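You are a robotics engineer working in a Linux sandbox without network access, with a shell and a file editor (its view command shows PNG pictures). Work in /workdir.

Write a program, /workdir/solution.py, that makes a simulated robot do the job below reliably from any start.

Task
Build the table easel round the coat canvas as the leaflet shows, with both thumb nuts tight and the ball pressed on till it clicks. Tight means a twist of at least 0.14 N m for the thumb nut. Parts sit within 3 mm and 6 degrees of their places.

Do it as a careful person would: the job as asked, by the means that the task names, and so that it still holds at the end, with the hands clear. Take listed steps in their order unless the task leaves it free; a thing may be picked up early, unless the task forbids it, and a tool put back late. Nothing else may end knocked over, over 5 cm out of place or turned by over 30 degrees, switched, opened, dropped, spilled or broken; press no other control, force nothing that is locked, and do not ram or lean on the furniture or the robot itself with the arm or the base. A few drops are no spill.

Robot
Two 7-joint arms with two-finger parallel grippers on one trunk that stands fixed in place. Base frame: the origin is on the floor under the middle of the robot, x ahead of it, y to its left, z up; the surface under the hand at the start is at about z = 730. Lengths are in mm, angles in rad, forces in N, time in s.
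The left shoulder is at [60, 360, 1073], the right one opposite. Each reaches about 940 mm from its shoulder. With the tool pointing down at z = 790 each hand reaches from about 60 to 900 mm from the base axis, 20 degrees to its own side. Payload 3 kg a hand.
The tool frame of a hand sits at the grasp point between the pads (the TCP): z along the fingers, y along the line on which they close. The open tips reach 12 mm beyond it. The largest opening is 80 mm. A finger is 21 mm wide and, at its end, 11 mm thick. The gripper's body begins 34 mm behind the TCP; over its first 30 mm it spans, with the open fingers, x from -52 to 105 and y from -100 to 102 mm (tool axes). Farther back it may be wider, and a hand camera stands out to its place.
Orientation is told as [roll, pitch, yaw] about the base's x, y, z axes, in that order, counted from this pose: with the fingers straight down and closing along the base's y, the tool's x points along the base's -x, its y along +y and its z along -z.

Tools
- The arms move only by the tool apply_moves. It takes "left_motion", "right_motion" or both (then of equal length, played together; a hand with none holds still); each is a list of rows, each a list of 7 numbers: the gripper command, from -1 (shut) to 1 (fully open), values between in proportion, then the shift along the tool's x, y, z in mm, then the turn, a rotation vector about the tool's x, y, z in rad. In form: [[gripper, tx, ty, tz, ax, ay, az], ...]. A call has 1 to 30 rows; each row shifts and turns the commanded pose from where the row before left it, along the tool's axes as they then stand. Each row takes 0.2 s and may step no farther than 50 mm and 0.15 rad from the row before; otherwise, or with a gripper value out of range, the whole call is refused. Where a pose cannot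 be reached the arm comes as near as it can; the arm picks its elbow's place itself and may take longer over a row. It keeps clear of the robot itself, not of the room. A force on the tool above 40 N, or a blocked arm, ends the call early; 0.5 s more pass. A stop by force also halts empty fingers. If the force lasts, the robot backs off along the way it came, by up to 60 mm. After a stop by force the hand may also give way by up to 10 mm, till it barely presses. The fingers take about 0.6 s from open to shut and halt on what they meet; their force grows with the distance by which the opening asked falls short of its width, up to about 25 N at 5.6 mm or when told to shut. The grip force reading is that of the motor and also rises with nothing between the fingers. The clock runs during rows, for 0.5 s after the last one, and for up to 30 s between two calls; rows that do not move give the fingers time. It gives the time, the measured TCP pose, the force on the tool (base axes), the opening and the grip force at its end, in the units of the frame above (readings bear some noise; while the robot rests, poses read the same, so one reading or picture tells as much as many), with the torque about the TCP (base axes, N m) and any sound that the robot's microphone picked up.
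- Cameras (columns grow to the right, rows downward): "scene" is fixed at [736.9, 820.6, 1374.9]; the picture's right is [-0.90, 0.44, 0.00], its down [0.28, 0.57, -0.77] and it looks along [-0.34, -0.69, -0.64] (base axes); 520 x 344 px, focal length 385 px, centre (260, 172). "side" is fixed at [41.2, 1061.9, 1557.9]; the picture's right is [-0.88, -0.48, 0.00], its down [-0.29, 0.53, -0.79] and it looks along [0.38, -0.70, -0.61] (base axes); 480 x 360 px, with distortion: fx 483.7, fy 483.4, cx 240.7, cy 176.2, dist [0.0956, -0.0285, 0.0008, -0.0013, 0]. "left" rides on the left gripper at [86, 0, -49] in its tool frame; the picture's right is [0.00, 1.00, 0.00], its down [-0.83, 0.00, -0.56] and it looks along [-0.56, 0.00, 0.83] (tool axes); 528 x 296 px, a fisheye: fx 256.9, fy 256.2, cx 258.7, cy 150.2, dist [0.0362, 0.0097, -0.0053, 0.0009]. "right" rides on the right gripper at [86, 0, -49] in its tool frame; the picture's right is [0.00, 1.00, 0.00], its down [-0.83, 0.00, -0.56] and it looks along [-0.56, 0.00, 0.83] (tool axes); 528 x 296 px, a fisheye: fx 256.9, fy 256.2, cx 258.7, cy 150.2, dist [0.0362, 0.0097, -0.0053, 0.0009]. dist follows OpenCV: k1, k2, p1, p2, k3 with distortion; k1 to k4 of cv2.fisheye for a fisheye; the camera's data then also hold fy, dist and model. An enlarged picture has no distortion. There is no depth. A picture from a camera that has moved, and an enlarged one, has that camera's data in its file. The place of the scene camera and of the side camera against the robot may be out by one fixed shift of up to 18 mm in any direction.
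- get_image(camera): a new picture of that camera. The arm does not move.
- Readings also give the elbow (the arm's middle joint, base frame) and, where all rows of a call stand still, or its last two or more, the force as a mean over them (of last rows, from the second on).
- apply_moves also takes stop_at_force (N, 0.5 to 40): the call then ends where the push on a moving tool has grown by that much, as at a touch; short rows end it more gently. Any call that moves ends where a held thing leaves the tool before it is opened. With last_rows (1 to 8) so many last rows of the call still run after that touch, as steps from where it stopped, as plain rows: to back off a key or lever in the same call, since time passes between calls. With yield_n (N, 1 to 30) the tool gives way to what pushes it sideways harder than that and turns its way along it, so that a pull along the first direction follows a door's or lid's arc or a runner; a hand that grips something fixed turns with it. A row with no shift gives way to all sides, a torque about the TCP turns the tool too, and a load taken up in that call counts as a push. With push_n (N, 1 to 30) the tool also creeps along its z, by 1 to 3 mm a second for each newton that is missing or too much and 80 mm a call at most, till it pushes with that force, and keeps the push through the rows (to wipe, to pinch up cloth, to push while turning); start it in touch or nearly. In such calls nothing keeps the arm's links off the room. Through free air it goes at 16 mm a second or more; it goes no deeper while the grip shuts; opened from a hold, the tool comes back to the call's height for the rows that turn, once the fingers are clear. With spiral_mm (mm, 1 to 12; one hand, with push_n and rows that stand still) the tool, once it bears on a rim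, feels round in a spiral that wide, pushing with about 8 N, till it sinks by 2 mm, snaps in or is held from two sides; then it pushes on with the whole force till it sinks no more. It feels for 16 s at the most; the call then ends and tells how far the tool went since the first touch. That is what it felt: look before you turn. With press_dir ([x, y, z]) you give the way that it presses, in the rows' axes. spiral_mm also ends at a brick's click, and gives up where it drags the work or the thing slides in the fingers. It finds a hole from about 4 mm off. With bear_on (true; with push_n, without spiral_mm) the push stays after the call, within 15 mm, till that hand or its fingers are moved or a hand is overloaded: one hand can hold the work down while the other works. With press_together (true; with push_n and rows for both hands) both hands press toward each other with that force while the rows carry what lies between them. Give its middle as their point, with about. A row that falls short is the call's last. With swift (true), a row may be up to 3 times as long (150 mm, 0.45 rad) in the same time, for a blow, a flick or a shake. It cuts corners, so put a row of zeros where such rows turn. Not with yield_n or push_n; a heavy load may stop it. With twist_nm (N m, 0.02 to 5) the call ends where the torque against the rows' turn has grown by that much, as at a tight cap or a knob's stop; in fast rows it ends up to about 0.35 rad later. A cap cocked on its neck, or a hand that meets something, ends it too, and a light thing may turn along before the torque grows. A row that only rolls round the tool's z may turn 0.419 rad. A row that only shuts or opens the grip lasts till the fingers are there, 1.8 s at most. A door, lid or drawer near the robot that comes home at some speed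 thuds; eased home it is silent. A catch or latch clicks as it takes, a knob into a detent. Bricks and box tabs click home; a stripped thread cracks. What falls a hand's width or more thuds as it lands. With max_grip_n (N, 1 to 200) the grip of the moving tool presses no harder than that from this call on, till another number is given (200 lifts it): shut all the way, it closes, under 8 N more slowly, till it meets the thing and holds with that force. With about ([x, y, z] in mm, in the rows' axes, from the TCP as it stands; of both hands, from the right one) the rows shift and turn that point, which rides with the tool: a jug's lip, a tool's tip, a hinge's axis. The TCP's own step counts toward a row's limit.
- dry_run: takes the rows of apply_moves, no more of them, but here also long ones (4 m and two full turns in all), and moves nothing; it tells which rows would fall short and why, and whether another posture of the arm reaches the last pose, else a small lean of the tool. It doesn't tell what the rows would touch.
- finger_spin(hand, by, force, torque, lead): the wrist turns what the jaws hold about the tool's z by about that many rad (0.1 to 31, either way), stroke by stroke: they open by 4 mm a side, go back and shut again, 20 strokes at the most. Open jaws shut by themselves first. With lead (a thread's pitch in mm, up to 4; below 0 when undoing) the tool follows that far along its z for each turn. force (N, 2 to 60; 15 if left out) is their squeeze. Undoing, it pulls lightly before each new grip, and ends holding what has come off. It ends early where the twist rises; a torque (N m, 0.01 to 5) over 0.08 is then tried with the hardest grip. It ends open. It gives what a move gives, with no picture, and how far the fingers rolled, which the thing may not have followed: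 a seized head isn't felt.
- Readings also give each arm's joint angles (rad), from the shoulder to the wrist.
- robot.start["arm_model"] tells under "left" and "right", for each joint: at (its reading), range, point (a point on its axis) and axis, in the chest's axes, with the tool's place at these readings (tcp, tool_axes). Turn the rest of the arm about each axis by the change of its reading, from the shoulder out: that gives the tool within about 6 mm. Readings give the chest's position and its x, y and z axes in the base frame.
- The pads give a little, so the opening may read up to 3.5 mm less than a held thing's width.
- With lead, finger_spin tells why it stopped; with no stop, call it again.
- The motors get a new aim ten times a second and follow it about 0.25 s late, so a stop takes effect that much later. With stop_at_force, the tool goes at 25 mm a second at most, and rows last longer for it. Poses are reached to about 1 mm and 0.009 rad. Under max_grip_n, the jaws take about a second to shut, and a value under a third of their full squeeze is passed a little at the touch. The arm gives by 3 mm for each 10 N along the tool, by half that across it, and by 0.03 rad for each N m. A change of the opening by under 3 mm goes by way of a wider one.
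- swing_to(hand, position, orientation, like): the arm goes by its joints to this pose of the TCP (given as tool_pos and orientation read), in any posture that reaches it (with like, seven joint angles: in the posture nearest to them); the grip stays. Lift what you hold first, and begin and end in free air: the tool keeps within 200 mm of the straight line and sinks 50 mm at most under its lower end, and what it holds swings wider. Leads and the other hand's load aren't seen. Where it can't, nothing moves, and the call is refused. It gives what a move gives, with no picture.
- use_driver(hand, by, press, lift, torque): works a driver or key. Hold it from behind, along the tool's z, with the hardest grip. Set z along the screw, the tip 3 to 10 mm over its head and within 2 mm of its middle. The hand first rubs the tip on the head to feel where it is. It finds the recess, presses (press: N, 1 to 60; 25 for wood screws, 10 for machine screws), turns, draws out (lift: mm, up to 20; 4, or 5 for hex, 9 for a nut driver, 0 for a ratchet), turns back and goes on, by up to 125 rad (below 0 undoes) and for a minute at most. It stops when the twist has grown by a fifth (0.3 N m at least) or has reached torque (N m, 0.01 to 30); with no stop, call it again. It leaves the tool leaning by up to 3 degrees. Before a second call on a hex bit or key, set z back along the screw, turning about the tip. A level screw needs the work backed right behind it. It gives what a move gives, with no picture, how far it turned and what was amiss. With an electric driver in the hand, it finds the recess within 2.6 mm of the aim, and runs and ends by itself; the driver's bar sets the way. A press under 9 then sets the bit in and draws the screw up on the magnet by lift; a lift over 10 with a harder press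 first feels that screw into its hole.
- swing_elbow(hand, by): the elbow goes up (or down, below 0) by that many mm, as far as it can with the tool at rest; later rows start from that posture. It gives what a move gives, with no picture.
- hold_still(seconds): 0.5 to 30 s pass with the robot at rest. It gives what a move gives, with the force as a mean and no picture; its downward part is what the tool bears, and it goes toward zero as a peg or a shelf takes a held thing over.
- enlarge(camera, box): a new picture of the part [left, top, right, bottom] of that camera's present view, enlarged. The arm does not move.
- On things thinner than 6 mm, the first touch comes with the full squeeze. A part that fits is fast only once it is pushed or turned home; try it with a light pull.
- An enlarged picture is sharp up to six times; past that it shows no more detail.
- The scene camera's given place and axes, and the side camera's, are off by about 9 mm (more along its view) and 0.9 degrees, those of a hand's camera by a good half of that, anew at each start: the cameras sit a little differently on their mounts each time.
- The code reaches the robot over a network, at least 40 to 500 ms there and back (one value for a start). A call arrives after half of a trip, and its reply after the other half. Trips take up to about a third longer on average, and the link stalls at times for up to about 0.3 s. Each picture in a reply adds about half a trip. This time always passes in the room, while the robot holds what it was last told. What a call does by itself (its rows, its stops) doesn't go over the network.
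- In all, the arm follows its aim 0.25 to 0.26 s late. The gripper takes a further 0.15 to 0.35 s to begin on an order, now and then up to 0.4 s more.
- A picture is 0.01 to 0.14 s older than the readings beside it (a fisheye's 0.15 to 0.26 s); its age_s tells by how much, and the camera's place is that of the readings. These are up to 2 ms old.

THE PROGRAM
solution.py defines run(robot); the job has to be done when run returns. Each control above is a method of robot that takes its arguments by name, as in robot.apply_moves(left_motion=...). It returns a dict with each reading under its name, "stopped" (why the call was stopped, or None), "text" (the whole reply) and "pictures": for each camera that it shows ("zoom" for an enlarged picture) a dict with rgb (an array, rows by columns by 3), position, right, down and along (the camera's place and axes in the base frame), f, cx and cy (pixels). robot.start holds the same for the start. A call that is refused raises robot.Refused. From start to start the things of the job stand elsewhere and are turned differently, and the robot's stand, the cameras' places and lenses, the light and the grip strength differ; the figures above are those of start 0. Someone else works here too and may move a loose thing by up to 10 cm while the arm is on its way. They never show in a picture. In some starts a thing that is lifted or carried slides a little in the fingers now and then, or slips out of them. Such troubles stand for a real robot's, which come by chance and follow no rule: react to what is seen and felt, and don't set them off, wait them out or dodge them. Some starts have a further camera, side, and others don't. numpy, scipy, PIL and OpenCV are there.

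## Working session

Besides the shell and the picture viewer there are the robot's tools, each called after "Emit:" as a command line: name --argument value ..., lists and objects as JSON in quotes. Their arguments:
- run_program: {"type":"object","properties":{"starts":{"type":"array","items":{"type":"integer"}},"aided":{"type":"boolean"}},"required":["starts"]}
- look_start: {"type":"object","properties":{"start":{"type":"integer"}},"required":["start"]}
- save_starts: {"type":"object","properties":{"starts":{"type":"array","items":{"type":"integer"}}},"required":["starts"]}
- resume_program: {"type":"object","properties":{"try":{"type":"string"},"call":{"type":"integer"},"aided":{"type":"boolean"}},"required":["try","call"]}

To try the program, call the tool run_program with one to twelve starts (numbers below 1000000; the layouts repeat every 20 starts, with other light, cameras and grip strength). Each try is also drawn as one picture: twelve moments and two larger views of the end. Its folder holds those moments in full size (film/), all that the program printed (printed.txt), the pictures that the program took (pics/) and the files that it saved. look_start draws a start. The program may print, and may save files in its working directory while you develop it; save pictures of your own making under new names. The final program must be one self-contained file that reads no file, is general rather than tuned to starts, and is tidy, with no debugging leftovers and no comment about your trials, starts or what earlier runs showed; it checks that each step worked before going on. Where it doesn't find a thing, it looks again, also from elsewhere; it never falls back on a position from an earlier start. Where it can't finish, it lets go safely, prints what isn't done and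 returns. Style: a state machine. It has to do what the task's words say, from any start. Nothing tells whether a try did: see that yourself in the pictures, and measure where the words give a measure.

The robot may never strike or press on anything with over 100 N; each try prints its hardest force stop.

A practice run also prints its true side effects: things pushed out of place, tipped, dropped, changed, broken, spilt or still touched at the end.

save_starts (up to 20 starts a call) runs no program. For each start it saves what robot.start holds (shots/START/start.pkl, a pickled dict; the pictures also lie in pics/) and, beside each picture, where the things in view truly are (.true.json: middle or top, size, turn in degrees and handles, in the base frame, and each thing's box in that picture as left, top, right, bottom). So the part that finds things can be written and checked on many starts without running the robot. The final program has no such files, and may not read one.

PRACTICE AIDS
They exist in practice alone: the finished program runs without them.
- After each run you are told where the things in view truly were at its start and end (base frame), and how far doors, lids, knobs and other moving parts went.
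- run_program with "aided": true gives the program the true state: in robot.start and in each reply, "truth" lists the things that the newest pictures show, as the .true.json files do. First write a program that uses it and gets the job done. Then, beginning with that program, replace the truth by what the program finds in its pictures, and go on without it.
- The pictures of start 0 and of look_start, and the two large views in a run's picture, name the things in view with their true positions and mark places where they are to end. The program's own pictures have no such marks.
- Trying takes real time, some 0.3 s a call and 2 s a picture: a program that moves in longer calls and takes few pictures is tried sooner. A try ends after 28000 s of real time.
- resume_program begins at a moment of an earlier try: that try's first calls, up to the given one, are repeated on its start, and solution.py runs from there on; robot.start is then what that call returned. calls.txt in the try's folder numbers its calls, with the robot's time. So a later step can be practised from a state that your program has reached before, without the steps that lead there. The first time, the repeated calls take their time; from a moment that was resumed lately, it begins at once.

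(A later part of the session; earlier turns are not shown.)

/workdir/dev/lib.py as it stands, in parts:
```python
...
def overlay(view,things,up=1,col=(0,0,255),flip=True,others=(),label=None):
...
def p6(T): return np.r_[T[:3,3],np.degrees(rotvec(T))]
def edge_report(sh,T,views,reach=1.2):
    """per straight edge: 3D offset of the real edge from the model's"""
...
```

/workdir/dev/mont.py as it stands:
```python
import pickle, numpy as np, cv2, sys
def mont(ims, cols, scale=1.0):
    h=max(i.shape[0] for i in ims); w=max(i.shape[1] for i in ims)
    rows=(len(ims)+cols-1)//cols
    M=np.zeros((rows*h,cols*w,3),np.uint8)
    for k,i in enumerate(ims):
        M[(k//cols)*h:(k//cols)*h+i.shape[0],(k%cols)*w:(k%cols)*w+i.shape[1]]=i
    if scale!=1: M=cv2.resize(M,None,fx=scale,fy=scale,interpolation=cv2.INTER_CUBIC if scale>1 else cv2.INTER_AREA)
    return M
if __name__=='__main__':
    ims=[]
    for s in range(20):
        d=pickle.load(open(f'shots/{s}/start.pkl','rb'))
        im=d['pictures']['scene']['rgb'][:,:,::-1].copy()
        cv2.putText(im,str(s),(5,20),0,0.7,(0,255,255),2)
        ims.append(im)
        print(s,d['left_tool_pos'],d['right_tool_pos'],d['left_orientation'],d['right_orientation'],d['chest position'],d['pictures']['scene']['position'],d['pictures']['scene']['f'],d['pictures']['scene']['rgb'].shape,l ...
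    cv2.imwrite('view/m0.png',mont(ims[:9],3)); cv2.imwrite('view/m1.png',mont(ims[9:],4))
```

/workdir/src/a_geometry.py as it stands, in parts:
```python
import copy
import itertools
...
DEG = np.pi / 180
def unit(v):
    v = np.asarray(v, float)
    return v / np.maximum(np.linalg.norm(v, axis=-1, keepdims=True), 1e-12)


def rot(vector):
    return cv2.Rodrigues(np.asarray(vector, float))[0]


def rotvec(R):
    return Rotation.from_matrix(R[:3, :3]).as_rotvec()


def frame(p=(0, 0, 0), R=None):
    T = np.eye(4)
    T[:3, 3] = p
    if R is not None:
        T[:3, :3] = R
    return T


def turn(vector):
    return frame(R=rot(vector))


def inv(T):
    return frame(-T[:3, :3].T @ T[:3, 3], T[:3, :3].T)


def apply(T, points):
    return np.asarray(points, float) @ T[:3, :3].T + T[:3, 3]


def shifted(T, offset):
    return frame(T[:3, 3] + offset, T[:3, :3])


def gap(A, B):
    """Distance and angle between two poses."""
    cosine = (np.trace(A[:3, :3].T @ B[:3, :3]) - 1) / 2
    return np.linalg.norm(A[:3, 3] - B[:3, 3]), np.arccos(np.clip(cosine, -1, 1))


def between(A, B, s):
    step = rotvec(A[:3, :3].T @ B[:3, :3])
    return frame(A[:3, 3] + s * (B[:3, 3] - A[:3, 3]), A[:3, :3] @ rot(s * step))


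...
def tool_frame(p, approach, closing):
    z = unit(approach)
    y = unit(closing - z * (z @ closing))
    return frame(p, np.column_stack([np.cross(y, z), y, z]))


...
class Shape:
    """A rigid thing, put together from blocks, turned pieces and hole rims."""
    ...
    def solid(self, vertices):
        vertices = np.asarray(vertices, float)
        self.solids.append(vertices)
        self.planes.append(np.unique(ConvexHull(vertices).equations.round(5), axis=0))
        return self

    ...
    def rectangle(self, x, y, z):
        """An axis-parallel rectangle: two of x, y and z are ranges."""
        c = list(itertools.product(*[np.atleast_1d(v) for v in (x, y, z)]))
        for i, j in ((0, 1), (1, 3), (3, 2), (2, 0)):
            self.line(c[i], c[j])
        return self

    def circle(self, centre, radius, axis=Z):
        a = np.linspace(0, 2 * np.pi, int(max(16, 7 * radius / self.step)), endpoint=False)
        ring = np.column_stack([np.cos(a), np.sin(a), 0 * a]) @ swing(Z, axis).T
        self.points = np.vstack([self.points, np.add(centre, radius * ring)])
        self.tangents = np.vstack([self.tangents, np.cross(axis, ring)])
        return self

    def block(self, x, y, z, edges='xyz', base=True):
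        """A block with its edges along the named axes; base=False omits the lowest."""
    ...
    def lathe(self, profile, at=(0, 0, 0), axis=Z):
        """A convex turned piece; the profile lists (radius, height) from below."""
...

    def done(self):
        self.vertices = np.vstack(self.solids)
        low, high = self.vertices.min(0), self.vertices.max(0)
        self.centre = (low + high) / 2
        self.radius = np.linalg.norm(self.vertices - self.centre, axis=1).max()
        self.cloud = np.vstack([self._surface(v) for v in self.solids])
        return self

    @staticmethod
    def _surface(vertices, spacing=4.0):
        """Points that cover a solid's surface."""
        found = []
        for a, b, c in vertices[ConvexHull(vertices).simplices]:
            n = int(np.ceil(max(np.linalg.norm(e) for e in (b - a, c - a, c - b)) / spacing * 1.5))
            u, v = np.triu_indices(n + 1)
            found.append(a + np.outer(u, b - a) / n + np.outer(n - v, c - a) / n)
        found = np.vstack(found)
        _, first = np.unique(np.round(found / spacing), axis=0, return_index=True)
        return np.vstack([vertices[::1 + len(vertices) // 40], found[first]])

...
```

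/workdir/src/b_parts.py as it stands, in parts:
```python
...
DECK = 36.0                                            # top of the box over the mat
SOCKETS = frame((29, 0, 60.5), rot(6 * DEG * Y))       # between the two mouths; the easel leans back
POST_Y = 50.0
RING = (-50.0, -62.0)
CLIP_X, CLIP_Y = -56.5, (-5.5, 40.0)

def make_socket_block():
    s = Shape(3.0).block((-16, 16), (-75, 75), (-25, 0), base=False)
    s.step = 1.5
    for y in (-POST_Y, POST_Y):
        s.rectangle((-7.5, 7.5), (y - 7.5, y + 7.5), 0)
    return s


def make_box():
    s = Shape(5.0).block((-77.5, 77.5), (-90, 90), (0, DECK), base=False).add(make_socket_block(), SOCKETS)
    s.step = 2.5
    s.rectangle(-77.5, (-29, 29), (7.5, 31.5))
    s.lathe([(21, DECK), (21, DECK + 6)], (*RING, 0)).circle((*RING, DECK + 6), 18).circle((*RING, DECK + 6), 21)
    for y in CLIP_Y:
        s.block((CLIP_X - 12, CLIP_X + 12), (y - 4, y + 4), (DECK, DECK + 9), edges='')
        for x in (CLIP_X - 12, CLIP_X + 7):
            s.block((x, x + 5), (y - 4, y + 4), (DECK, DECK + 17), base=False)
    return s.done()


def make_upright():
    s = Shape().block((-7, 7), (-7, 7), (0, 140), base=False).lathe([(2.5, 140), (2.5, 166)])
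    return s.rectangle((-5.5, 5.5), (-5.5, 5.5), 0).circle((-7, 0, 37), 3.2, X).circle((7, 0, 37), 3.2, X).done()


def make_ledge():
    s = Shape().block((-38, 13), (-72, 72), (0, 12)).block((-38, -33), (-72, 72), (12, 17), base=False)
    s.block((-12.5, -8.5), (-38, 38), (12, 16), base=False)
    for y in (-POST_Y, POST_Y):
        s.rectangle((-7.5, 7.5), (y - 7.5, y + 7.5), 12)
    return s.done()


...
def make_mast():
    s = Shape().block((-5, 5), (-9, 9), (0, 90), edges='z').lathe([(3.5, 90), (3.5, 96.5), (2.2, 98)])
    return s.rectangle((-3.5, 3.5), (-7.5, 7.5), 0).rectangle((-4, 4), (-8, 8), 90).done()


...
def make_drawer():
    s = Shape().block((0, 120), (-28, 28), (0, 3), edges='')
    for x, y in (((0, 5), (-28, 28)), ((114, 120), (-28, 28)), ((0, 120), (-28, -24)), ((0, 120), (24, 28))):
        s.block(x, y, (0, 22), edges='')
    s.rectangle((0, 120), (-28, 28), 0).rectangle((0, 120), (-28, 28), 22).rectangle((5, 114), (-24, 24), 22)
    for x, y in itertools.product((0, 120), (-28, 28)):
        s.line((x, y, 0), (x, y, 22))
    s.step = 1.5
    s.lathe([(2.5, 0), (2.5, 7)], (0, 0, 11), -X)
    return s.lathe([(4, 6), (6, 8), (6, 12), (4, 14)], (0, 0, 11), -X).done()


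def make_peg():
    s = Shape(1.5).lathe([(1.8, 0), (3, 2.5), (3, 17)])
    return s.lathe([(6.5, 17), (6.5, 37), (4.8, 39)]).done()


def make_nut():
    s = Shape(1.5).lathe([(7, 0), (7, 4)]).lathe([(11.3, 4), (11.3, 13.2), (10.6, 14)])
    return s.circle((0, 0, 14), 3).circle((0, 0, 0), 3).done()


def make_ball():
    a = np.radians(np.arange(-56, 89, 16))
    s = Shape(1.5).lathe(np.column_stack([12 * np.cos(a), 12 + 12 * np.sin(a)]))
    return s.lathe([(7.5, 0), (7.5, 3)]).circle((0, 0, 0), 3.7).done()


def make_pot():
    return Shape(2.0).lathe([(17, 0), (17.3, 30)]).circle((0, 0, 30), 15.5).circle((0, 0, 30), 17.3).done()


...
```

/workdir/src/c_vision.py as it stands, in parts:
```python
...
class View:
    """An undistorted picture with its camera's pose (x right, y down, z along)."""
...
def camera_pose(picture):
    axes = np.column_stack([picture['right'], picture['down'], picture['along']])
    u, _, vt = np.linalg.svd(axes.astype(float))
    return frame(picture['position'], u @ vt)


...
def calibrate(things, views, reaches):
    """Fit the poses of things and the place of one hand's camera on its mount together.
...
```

View /workdir/view/a.png

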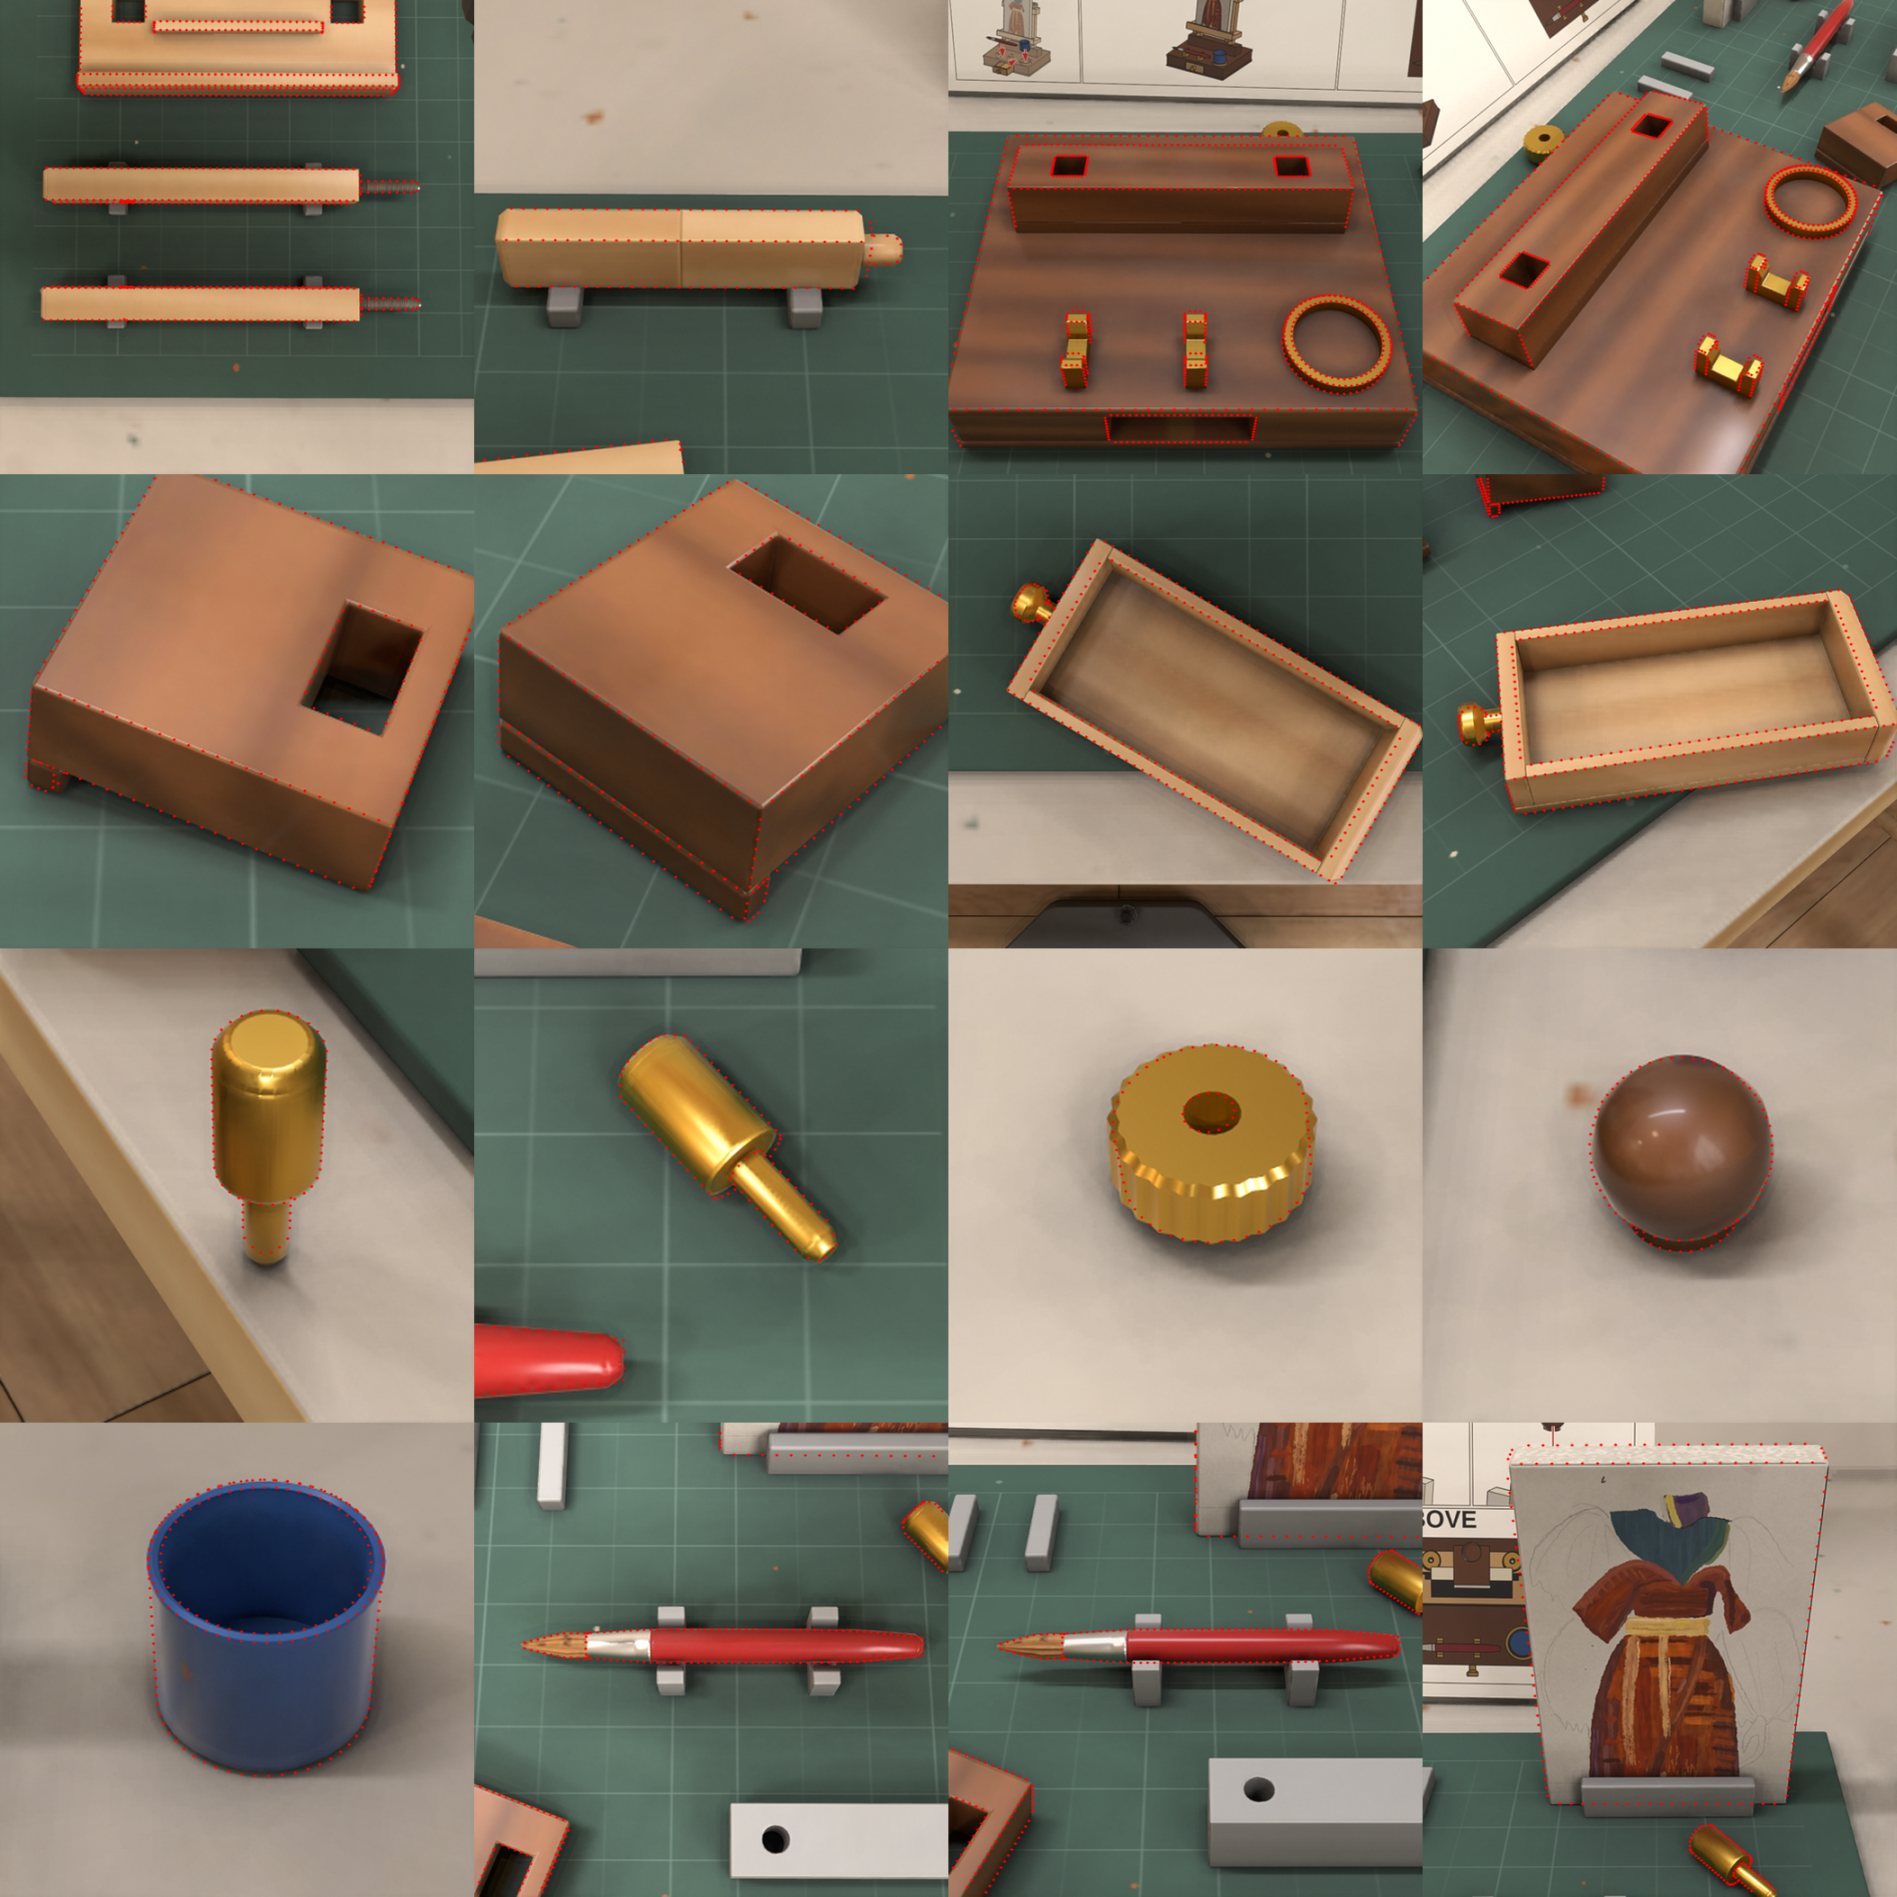

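```bash
cd /workdir; python3 - <<'E'
s=open('src/b_parts.py').read()
s=s.replace("SOCKETS = frame((29, 0, 60.5), rot(6 * DEG * Y))       #","SOCKETS = frame((29.3, 0, 60.3), rot(8 * DEG * Y))     #")
s=s.replace("CLIP_X, CLIP_Y = -56.5, (-5.5, 40.0)","CLIP_X, CLIP_Y = -56.5, (-6.0, 40.0)\nSLOT_Z = (8.0, 31.0)\nPEG_HOLE, SHOULDER = 35.0, 138.0                       # over an upright's foot")
s=s.replace("s.rectangle((-7.5, 7.5), (y - 7.5, y + 7.5), 0)","s.rectangle((-7.3, 7.3), (y - 7.3, y + 7.3), 0)")
s=s.replace("(-29, 29), (7.5, 31.5))","(-29, 29), SLOT_Z)").replace("(y - 4, y + 4)","(y - 3.6, y + 3.6)").replace("(DECK, DECK + 17)","(DECK, DECK + 16)")
a=s.index('def make_upright'); b=s.index('def make_ledge')
s=s[:a]+'''def make_upright():
    s = Shape().block((-7, 7), (-7, 7), (1.5, SHOULDER), base=False)
    s.block((-5.5, 5.5), (-5.5, 5.5), (0, 1.5), edges='').rectangle((-5.5, 5.5), (-5.5, 5.5), 0)
    s.step = 1.5
    s.lathe([(2.4, SHOULDER), (2.4, 165), (1.5, 166)])
    return s.circle((-7, 0, PEG_HOLE), 3.1, X).circle((7, 0, PEG_HOLE), 3.1, X).done()


'''+s[b:]
s=s.replace("block((-38, -33), (-72, 72), (12, 17), base=False)","block((-38, -32.3), (-72, 72), (12, 16.7), base=False)").replace("(-38, 38), (12, 16)","(-38, 38), (12, 16.7)").replace("(-12.5, -8.5)","(-12.8, -8.5)")
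s=s.replace("(0, 90), edges='z').lathe([(3.5, 90),","(0, 88), edges='z').lathe([(3.5, 88),").replace("(-8, 8), 90)","(-8, 8), 88)")
s=s.replace("(((0, 5), (-28, 28)), ((114, 120)","(((0, 6), (-28, 28)), ((113, 120)").replace("s.rectangle((0, 120), (-28, 28), 0).rectangle((0, 120), (-28, 28), 22).rectangle((5, 114), (-24, 24), 22)","s.rectangle((0, 119), (-28, 28), 0).rectangle((0, 119), (-28, 28), 22).rectangle((6, 113), (-24, 24), 22)").replace("itertools.product((0, 120), (-28, 28))","itertools.product((0, 119), (-28, 28))")
s=s.replace("[(1.8, 0), (3, 2.5), (3, 17)]","[(1.6, 0), (2.8, 2.5), (2.8, 17)]").replace("[(6.5, 17), (6.5, 37), (4.8, 39)]","[(6, 17), (6.45, 17.6), (6.45, 37), (4.8, 39)]")
s=s.replace("lathe([(7, 0), (7, 4)]).lathe([(11.3, 4), (11.3, 13.2), (10.6, 14)])","lathe([(7, 0), (7, 4)]).lathe([(10.7, 4), (11.4, 4.7), (11.4, 13.3), (10.7, 14)])")
s=s.replace("[12 * np.cos(a), 12 + 12 * np.sin(a)]","[11.9 * np.cos(a), 11.8 + 11.9 * np.sin(a)]")
s=s.replace("lathe([(17, 0), (17.3, 30)]).circle((0, 0, 30), 15.5).circle((0, 0, 30), 17.3)","lathe([(16, 0), (16.8, 1), (17, 30)]).circle((0, 0, 30), 15.3).circle((0, 0, 30), 17)")
open('src/b_parts.py','w').write(s)
E
cat > src/d_arms.py <<'E'
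# ---------------------------------------------------------------------------
# The arms: their reach, their outline, and their commands
# ---------------------------------------------------------------------------

SIDES = ('left', 'right')
TOOL_DOWN = np.diag([-1.0, 1.0, -1.0])
MOUNT = frame((86.2, 0, -48.6), tool_frame((0, 0, 0), (-0.5636, 0, 0.8260), (-0.8260, 0, -0.5636))[:3, :3])
LENS = (257.0, np.array([258.7, 150.2]), np.array([528, 296]))    # focal length, centre, size
FINGER_TIP = 10.0


class Trouble(Exception):
    """A step did not work out."""


class Dropped(Trouble):
    """The held part has left the fingers."""


def hand_boxes(opening):
    """The hand as boxes in tool axes: middles and half sizes. The first six are fingers."""
    w = opening / 2
    spans = [((-x, x), sorted((side * (w + inner), side * (w + outer))), z)
             for side in (-1, 1)
             for x, inner, outer, z in ((9, 0, 13, (-9, FINGER_TIP)), (10, 3, 19, (-20, -9)),
                                        (10.5, 5, 25, (-36, -20)))]
    spans += [((-21, 21), (-101, 102), (-60, -35)), ((-27, 27), (-101, 102), (-112, -60)),
              ((-52, -27), (-18, 18), (-83, -45)), ((88, 99), (-14, 14), (-82, -49)),
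              ((74, 108), (-14, 14), (-78, -59)), ((27, 55), (-5, 5), (-100, -79)),
              ((55, 80), (-5, 5), (-89, -68)), ((-44, 44), (-92, 92), (-152, -110))]
    spans = np.array(spans, float)
    return spans.mean(2), (spans[..., 1] - spans[..., 0]) / 2


def box_corners(middles, halves):
    signs = np.array(list(itertools.product((-1, 1), repeat=3)))
    return middles[:, None] + signs * halves[:, None]


def box_distance(points, middles, halves):
    """The least distance of the points from the boxes; below 0 inside."""
    if not len(points):
        return np.inf
    out = np.abs(points[:, None] - middles) - halves
    return (np.sqrt((np.maximum(out, 0) ** 2).sum(2)) + np.minimum(out.max(2), 0)).min()


@functools.lru_cache(maxsize=None)
def hand_shape(opening):
    shape = Shape()
    for corners in box_corners(*hand_boxes(opening)):
        shape.solid(corners)
    return shape.done(spacing=7.0)


@functools.lru_cache(maxsize=None)
def finger_shape(opening):
    """The fingers, a little enlarged, as they screen the hand's own camera."""
    shape = Shape()
    middles, halves = hand_boxes(opening)
    for corners in box_corners(middles[:6], halves[:6] + 1.2):
        shape.solid(corners)
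    return shape.done(spacing=30.0)


class Chain:
    """One arm's joints, for many postures at a time."""

    def __init__(self, model, chest):
        self.at = np.array(model['at'])
        self.low, self.high = np.array(model['range']).T
        self.points = apply(chest, model['point'])
        self.axes = unit(model['axis']) @ chest[:3, :3].T
        self.tool = chest @ frame(model['tcp'], np.array(model['tool_axes']).T)
        self.skews = np.array([np.cross(np.eye(3), a) for a in self.axes])

    def forward(self, q):
        """Tool poses, and the points and axes of the joints."""
        q = np.atleast_2d(q) - self.at
        R, t = np.tile(np.eye(3), (len(q), 1, 1)), np.zeros((len(q), 3))
        points, axes = [], []
        for angle, point, axis, K in zip(q.T, self.points, self.axes, self.skews):
            points.append(R @ point + t)
            axes.append(R @ axis)
            R = R @ (np.eye(3) + np.sin(angle)[:, None, None] * K
                     + (1 - np.cos(angle))[:, None, None] * (K @ K))
            t = points[-1] - R @ point
        T = np.tile(np.eye(4), (len(q), 1, 1))
        T[:, :3, :3], T[:, :3, 3] = R @ self.tool[:3, :3], R @ self.tool[:3, 3] + t
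        return T, np.stack(points, 1), np.stack(axes, 1)

    def _guess(self, targets):
        """An elbow-up posture that faces each target, with the hand rolled to suit."""
        q = np.tile([0, 0.1, 0, 1.9, 0, 1.1, -0.8], (len(targets), 1))
        out = targets[:, :3, 3] - 200 * targets[:, :3, 2] - self.points[0]
        q[:, 0] = np.arctan2(out[:, 1], out[:, 0]) * np.sign(self.axes[0, 2])
        T, _, axes = self.forward(q)
        D = T[:, :3, :3].transpose(0, 2, 1) @ targets[:, :3, :3]
        roll = np.arctan2(D[:, 1, 0] - D[:, 0, 1], D[:, 0, 0] + D[:, 1, 1])
        q[:, 6] += roll * np.sign((axes[:, 6] * T[:, :3, 2]).sum(1))
        return q

    def solve(self, targets, start=None):
        """Joint angles for the poses, and how much strain each means (inf: out of reach)."""
        targets = np.reshape(targets, (-1, 4, 4))
        q = self._guess(targets) if start is None else np.array(np.broadcast_to(start, (len(targets), 7)))
        middle, half = (self.high + self.low) / 2, (self.high - self.low) / 2
        for i in range(40):
            q = np.clip(q, self.low + 0.03, self.high - 0.03)
            T, points, axes = self.forward(q)
            error = np.hstack([(targets[:, :3, 3] - T[:, :3, 3]) / 300, Rotation.from_matrix(
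                targets[:, :3, :3] @ T[:, :3, :3].transpose(0, 2, 1)).as_rotvec()])
            size = np.linalg.norm(error, axis=1)
            if i == 39 or (i > 15 and size.max() < 1e-3):
                break
            J = np.concatenate([np.cross(axes, T[:, None, :3, 3] - points) / 300, axes], 2)
            pull = -(0.15 * q * [0, 0, 1, 0, 0.15, 0, 0] + 0.3 * ((q - middle) / half) ** 15) * (i < 28)
            wanted = error / np.maximum(1, size / 0.4)[:, None] - np.einsum('nji,nj->ni', J, pull)
            damped = J.transpose(0, 2, 1) @ J + 0.002 * np.eye(6)
            q = q + pull + (J @ np.linalg.solve(damped, wanted[..., None]))[..., 0]
        room = np.minimum(q - self.low, self.high - q)
        strain = ((np.maximum(0, 1 - room / 0.35) ** 2).sum(1) * 3 + 0.25 * q[:, 2] ** 2 + 0.08 * q[:, 4] ** 2
                  + 6 * np.maximum(0, 0.95 - q[:, 3]) ** 2 + 2 * np.maximum(0, 0.35 - q[:, 5]) ** 2)
        return q, np.where(size < 2e-3, strain, np.inf)

    def links(self, q):
        """Balls that cover the arm up to the hand: middles and radii."""
        T, points, _ = self.forward(q)
        shoulder, bend, elbow, wrist, last = points[0, [1, 2, 3, 4, 6]]
        back = T[0, :3, 2]
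        pieces = [(shoulder, bend, 5, 75), (elbow, wrist, 10, 62),
                  (wrist, last - 112 * back, 4, 52), (last - 112 * back, last - 45 * back, 4, 47)]
        middles = np.vstack([np.linspace(a, b, n) for a, b, n, _ in pieces])
        return middles, np.concatenate([np.full(n, r) for _, _, n, r in pieces])


class Arm:
    """One arm with its gripper and camera."""

    def __init__(self, rig, side):
        self.rig, self.side = rig, side
        self.outward = Y if side == 'left' else -Y
        self.chain = Chain(rig.start['arm_model'][side],
                           frame(rig.start['chest position'], np.array(rig.start['chest axes']).T))
        self.correction = np.eye(4)      # the camera's true place against its stated one
        self.held, self.grasp = None, None    # the part in the fingers, and the tool's pose in its axes
        self.read(rig.start)
        self.aim = self.pose             # best knowledge of the commanded pose
        self.grip = 1.0

    def read(self, reply):
        R = Rotation.from_euler('xyz', reply[self.side + '_orientation']).as_matrix() @ TOOL_DOWN
        self.pose = frame(reply[self.side + '_tool_pos'], R)
        self.q = np.array(reply[self.side + '_joint angles'])
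        self.force = np.array(reply[self.side + '_ft_force'])
        self.opening = reply[self.side + '_opening']
        if self.held:
            self.held.pose = self.pose @ inv(self.grasp)

    def rows(self, poses, pace=45.0, turn_pace=0.14):
        rows, last = [], self.aim
        for pose in poses:
            distance, angle = gap(last, pose)
            n, first = int(np.ceil(max(distance / pace, angle / turn_pace, 1e-6))), last
            for i in range(n):
                following = between(first, pose, (i + 1) / n)
                step, last = inv(last) @ following, following
                rows.append([self.grip, *map(float, step[:3, 3]), *map(float, rotvec(step))])
        return rows

    def send(self, rows, **options):
        reply = self.rig.call('apply_moves', **{self.side + '_motion': rows}, **options)
        if reply['stopped']:
            self.aim = self.pose
            if self.held and self.opening < 2.5:
                raise Dropped(f'the {self.held.kind} slipped out of the fingers')
        return reply

    def follow(self, poses, pace=45.0, **options):
        """Play poses one after the other; gives why the arm stopped early, or None."""
        rows = self.rows(poses, pace)
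        for i in range(0, len(rows), 30):
            stopped = self.send(rows[i:i + 30], **options)['stopped']
            if stopped:
                return stopped
        self.aim = poses[-1]
        return None

    def move(self, *poses, pace=45.0):
        """Go through free air."""
        stopped = self.follow(poses, pace)
        if stopped:
            raise Trouble(f'the {self.side} arm was stopped: {stopped}')
        distance, angle = gap(self.pose, poses[-1])
        self.aim = between(self.aim, self.pose, 0.5 if distance < 2 and angle < 0.015 else 1)
        if distance > 6 or angle > 0.05:
            raise Trouble(f'the {self.side} arm fell short by {distance:.0f} mm and {angle:.2f} rad')

    def settle(self, pose, away, within=0.5, tries=4):
        """Come to a pose closely, backing off by `away` for each new try."""
        for _ in range(tries):
            distance, angle = gap(self.pose, pose)
            if distance < within and angle < 0.006:
                return
            near = distance < 2 and angle < 0.015
            self.move(*([shifted(pose, away) @ turn(0.02 * Z)] if near else []), pose, pace=15)

    def feel(self, pose, force, pace=5.0):
        """Go slowly to a pose; tells whether a push of that force ended it first."""
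        return bool(self.follow([pose], pace, stop_at_force=force))

    def reaches(self, poses):
        """Ask the robot whether it could play these poses from where it is."""
        rows = self.rows(poses, 400.0, 0.8)
        try:
            return 'short' not in self.rig.robot.dry_run(**{self.side + '_motion': rows[:30]})['text']
        except self.rig.robot.Refused:
            return True

    def set_opening(self, width, **options):
        self.grip = float(np.clip(width / 40 - 1, -1, 1))
        self.send([[self.grip, 0, 0, 0, 0, 0, 0]], **options)

    def picture(self, point, size):
        """An enlarged picture of about size mm round a point."""
        focal, centre, frame_size = LENS
        q = apply(inv(self.pose @ MOUNT @ self.correction), point)
        off = max(np.hypot(q[0], q[1]), 1e-6)
        angle = np.arctan2(off, q[2])
        middle = centre + focal * angle * (1 + 0.036 * angle ** 2) * q[:2] / off
        half = float(np.clip(focal * np.arctan(size / 2 / np.linalg.norm(q)), 30, 147))
        middle = np.clip(middle, half, frame_size - half)
        box = [int(v) for v in (*(middle - half), *(middle + half))]
        picture = self.rig.robot.enlarge(camera=self.side, box=box)['pictures']['zoom']
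        view = View(picture, self.correction)
        view.side = self.side
        self.pose = view.given @ inv(MOUNT)
        if self.held:
            self.held.pose = self.pose @ inv(self.grasp)
        view.screens = [((finger_shape if arm is self else hand_shape)(round(arm.opening)), arm.pose)
                        for arm in self.rig.arms]
        return view


class Rig:
    """Both arms, kept up to date with each reply of the robot."""

    def __init__(self, robot):
        self.robot, self.start = robot, robot.start
        self.arms = [Arm(self, side) for side in SIDES]

    def other(self, arm):
        return self.arms[arm is self.arms[0]]

    def call(self, tool, **arguments):
        try:
            reply = getattr(self.robot, tool)(**arguments)
        except self.robot.Refused as refusal:
            raise Trouble(f'{tool} was refused: {refusal}') from None
        for arm in self.arms:
            arm.read(reply)
        return reply
E
sed -i 's/^import copy/import copy\nimport functools/; s/    def done(self):/    def done(self, spacing=4.0):/; s/self._surface(v) for v/self._surface(v, spacing) for v/; s/def _surface(vertices, spacing=4.0)/def _surface(vertices, spacing)/' src/a_geometry.py
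python3 - <<'E'
exec(open('/workdir/dev/lib.py').read())
import json
class R: pass
Ts=[]
for s in range(20):
    d=pickle.load(open(f'/workdir/shots/{s}/start.pkl','rb')); r=R(); r.start=d
    rig=Rig(r)
    for a in rig.arms: Ts.append(p6(inv(MOUNT)@inv(a.pose)@camera_pose(d['pictures'][a.side])))
    for f in glob.glob(f'/workdir/shots/{s}/pics/*.true.json'):
        for t in json.load(open(f))['things']:
            if 'leaflet' in t['name'] or 'mat' in t['name'].split(): print(s,t['name'],t['centre'],t['size'],t['yaw'],t['tilt'],t['foot_top_z']); break
        else: continue
        break
print(MOUNT,np.mean(Ts,0),np.std(Ts,0))
a=rig.arms[0]
t=time.time()
T=np.array([frame([x,y,790],rot(Z*yaw)@TOOL_DOWN) for x in (400,600,800,850,900) for y in (0,300) for yaw in (0,1.5,3)])
q,st=a.chain.solve(T); print(time.time()-t); print(np.c_[T[:,:2,3],q,st][::2])
E
```

```text
9 easel leaflet [818.0, -7.0, 863.0] [420.0, 193.0, 265.0] -78.0 0 [730.0, 995.0]
15 easel work mat [690.0, 130.0, 744.0] [700.0, 340.0, 28.0] -90.0 0 [730.0, 758.0]
19 easel leaflet [791.0, -96.0, 863.0] [420.0, 193.0, 265.0] -84.0 0 [730.0, 995.0]
[[  0.    -0.83  -0.56  86.2 ]
 [  1.     0.     0.     0.  ]
 [  0.    -0.56   0.83 -48.6 ]
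 [  0.     0.     0.     1.  ]] [-0.09  0.04  0.09  0.07  0.02 -0.01] [0.45 0.42 0.28 0.06 0.04 0.05]
0.04283571243286133
[[400.     0.     0.81   0.41  -0.     2.39   0.     0.34   0.81   0.  ]
 [400.     0.     0.81   0.41   0.     2.39  -0.     0.34  -2.47   0.  ]
 [400.   300.     0.27   0.17  -0.07   2.86   0.11   0.11   1.6    0.89]
 [600.     0.     0.59   0.71  -0.     1.8   -0.     0.63   0.59   0.  ]
 [600.     0.     0.59   0.71   0.     1.8   -0.     0.63  -2.69   0.  ]
 [600.   300.     0.17   0.49  -0.05   2.22   0.06   0.43   1.57   0.  ]
 [800.     0.     0.45   1.65  -0.     0.13  -0.     1.43   0.45    inf]
 [800.     0.     0.45   1.65   0.     0.13  -0.     1.43  -2.83    inf]
 [800.   300.     0.11   0.98  -0.04   1.3    0.04   0.87   1.56   0.  ]
 [850.     0.     0.43   1.39  -0.     0.57  -0.     1.44   0.43    inf]
 [850.     0.     0.43   1.39   0.     0.57  -0.     1.44  -2.86    inf]
 [850.   300.     0.09   1.23  -0.03   0.82   0.03   1.09   1.57   0.11]
 [900.     0.     0.41   1.1   -0.     1.04   0.     0.99   0.4     inf]
 [900.     0.     0.41   1.27   0.     0.73  -0.     1.13  -2.88    inf]
 [900.   300.     0.07   1.7   -0.     0.13   0.     1.58   1.57    inf]]
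```

```bash
cd /workdir && ls -la . src dev runs view | head -120 && wc -l src/* dev/*.py
```

```text
.:
total 44
drwxr-xr-x  9 agent agent 4096 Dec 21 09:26 .
drwxr-xr-x 22 root  root  4096 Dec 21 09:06 ..
drwxr-xr-x  3 agent agent 4096 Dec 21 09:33 dev
drwxr-xr-x  2 agent agent 4096 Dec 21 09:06 pics
drwxr-xr-x  9 agent agent 4096 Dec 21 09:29 runs
drwxr-xr-x 22 agent agent 4096 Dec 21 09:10 shots
-rw-r--r--  1 agent agent 1526 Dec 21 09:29 solution.py
drwxr-xr-x  2 agent agent 4096 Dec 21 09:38 src
drwxr-xr-x  3 agent agent 4096 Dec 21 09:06 start0
drwxr-xr-x  2 agent agent 4096 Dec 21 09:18 view

dev:
total 44
drwxr-xr-x 3 agent agent 4096 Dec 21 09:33 .
drwxr-xr-x 9 agent agent 4096 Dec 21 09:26 ..
drwxr-xr-x 2 agent agent 4096 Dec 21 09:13 __pycache__
-rw-r--r-- 1 agent agent 2091 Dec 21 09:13 ex.py
-rw-r--r-- 1 agent agent 1244 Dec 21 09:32 l16.pkl
-rw-r--r-- 1 agent agent 1800 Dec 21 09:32 lib.py
-rw-r--r-- 1 agent agent 1852 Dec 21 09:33 meas.py
-rw-r--r-- 1 agent agent 1286 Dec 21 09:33 meas2.py
-rw-r--r-- 1 agent agent 1104 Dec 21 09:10 mont.py
-rw-r--r-- 1 agent agent 1724 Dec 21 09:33 r16.pkl
-rw-r--r-- 1 agent agent  437 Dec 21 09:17 showlog.py

runs:
total 36
drwxr-xr-x 9 agent agent 4096 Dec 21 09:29 .
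drwxr-xr-x 9 agent agent 4096 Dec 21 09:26 ..
drwxr-xr-x 4 agent agent 4096 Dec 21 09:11 002_start1
drwxr-xr-x 4 agent agent 4096 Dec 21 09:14 003_start1
drwxr-xr-x 4 agent agent 4096 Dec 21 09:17 004_start16
drwxr-xr-x 4 agent agent 4096 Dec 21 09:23 005_start16
drwxr-xr-x 4 agent agent 4096 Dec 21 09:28 006_start16
drwxr-xr-x 4 agent agent 4096 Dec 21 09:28 006_start3
drwxr-xr-x 4 agent agent 4096 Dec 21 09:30 007_start16

src:
total 52
drwxr-xr-x 2 agent agent  4096 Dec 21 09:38 .
drwxr-xr-x 9 agent agent  4096 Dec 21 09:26 ..
-rw-r--r-- 1 agent agent  8638 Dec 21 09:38 a_geometry.py
-rw-r--r-- 1 agent agent  4454 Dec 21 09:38 b_parts.py
-rw-r--r-- 1 agent agent  9907 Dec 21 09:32 c_vision.py
-rw-r--r-- 1 agent agent 12122 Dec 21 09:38 d_arms.py

view:
total 19148
drwxr-xr-x 2 agent agent    4096 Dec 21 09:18 .
drwxr-xr-x 9 agent agent    4096 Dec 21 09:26 ..
-rw-r--r-- 1 agent agent 3809431 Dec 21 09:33 a.png
-rw-r--r-- 1 agent agent 2729843 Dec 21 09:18 b.png
-rw-r--r-- 1 agent agent 2210205 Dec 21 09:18 c.png
-rw-r--r-- 1 agent agent 2058581 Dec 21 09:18 d.png
-rw-r--r-- 1 agent agent 2766116 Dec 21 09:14 leaf.png
-rw-r--r-- 1 agent agent 2708853 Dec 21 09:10 m0.png
-rw-r--r-- 1 agent agent 3297693 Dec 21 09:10 m1.png
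  220 src/a_geometry.py
  109 src/b_parts.py
  211 src/c_vision.py
  262 src/d_arms.py
   42 dev/ex.py
   37 dev/lib.py
   31 dev/meas.py
   15 dev/meas2.py
   18 dev/mont.py
    9 dev/showlog.py
  954 total
```

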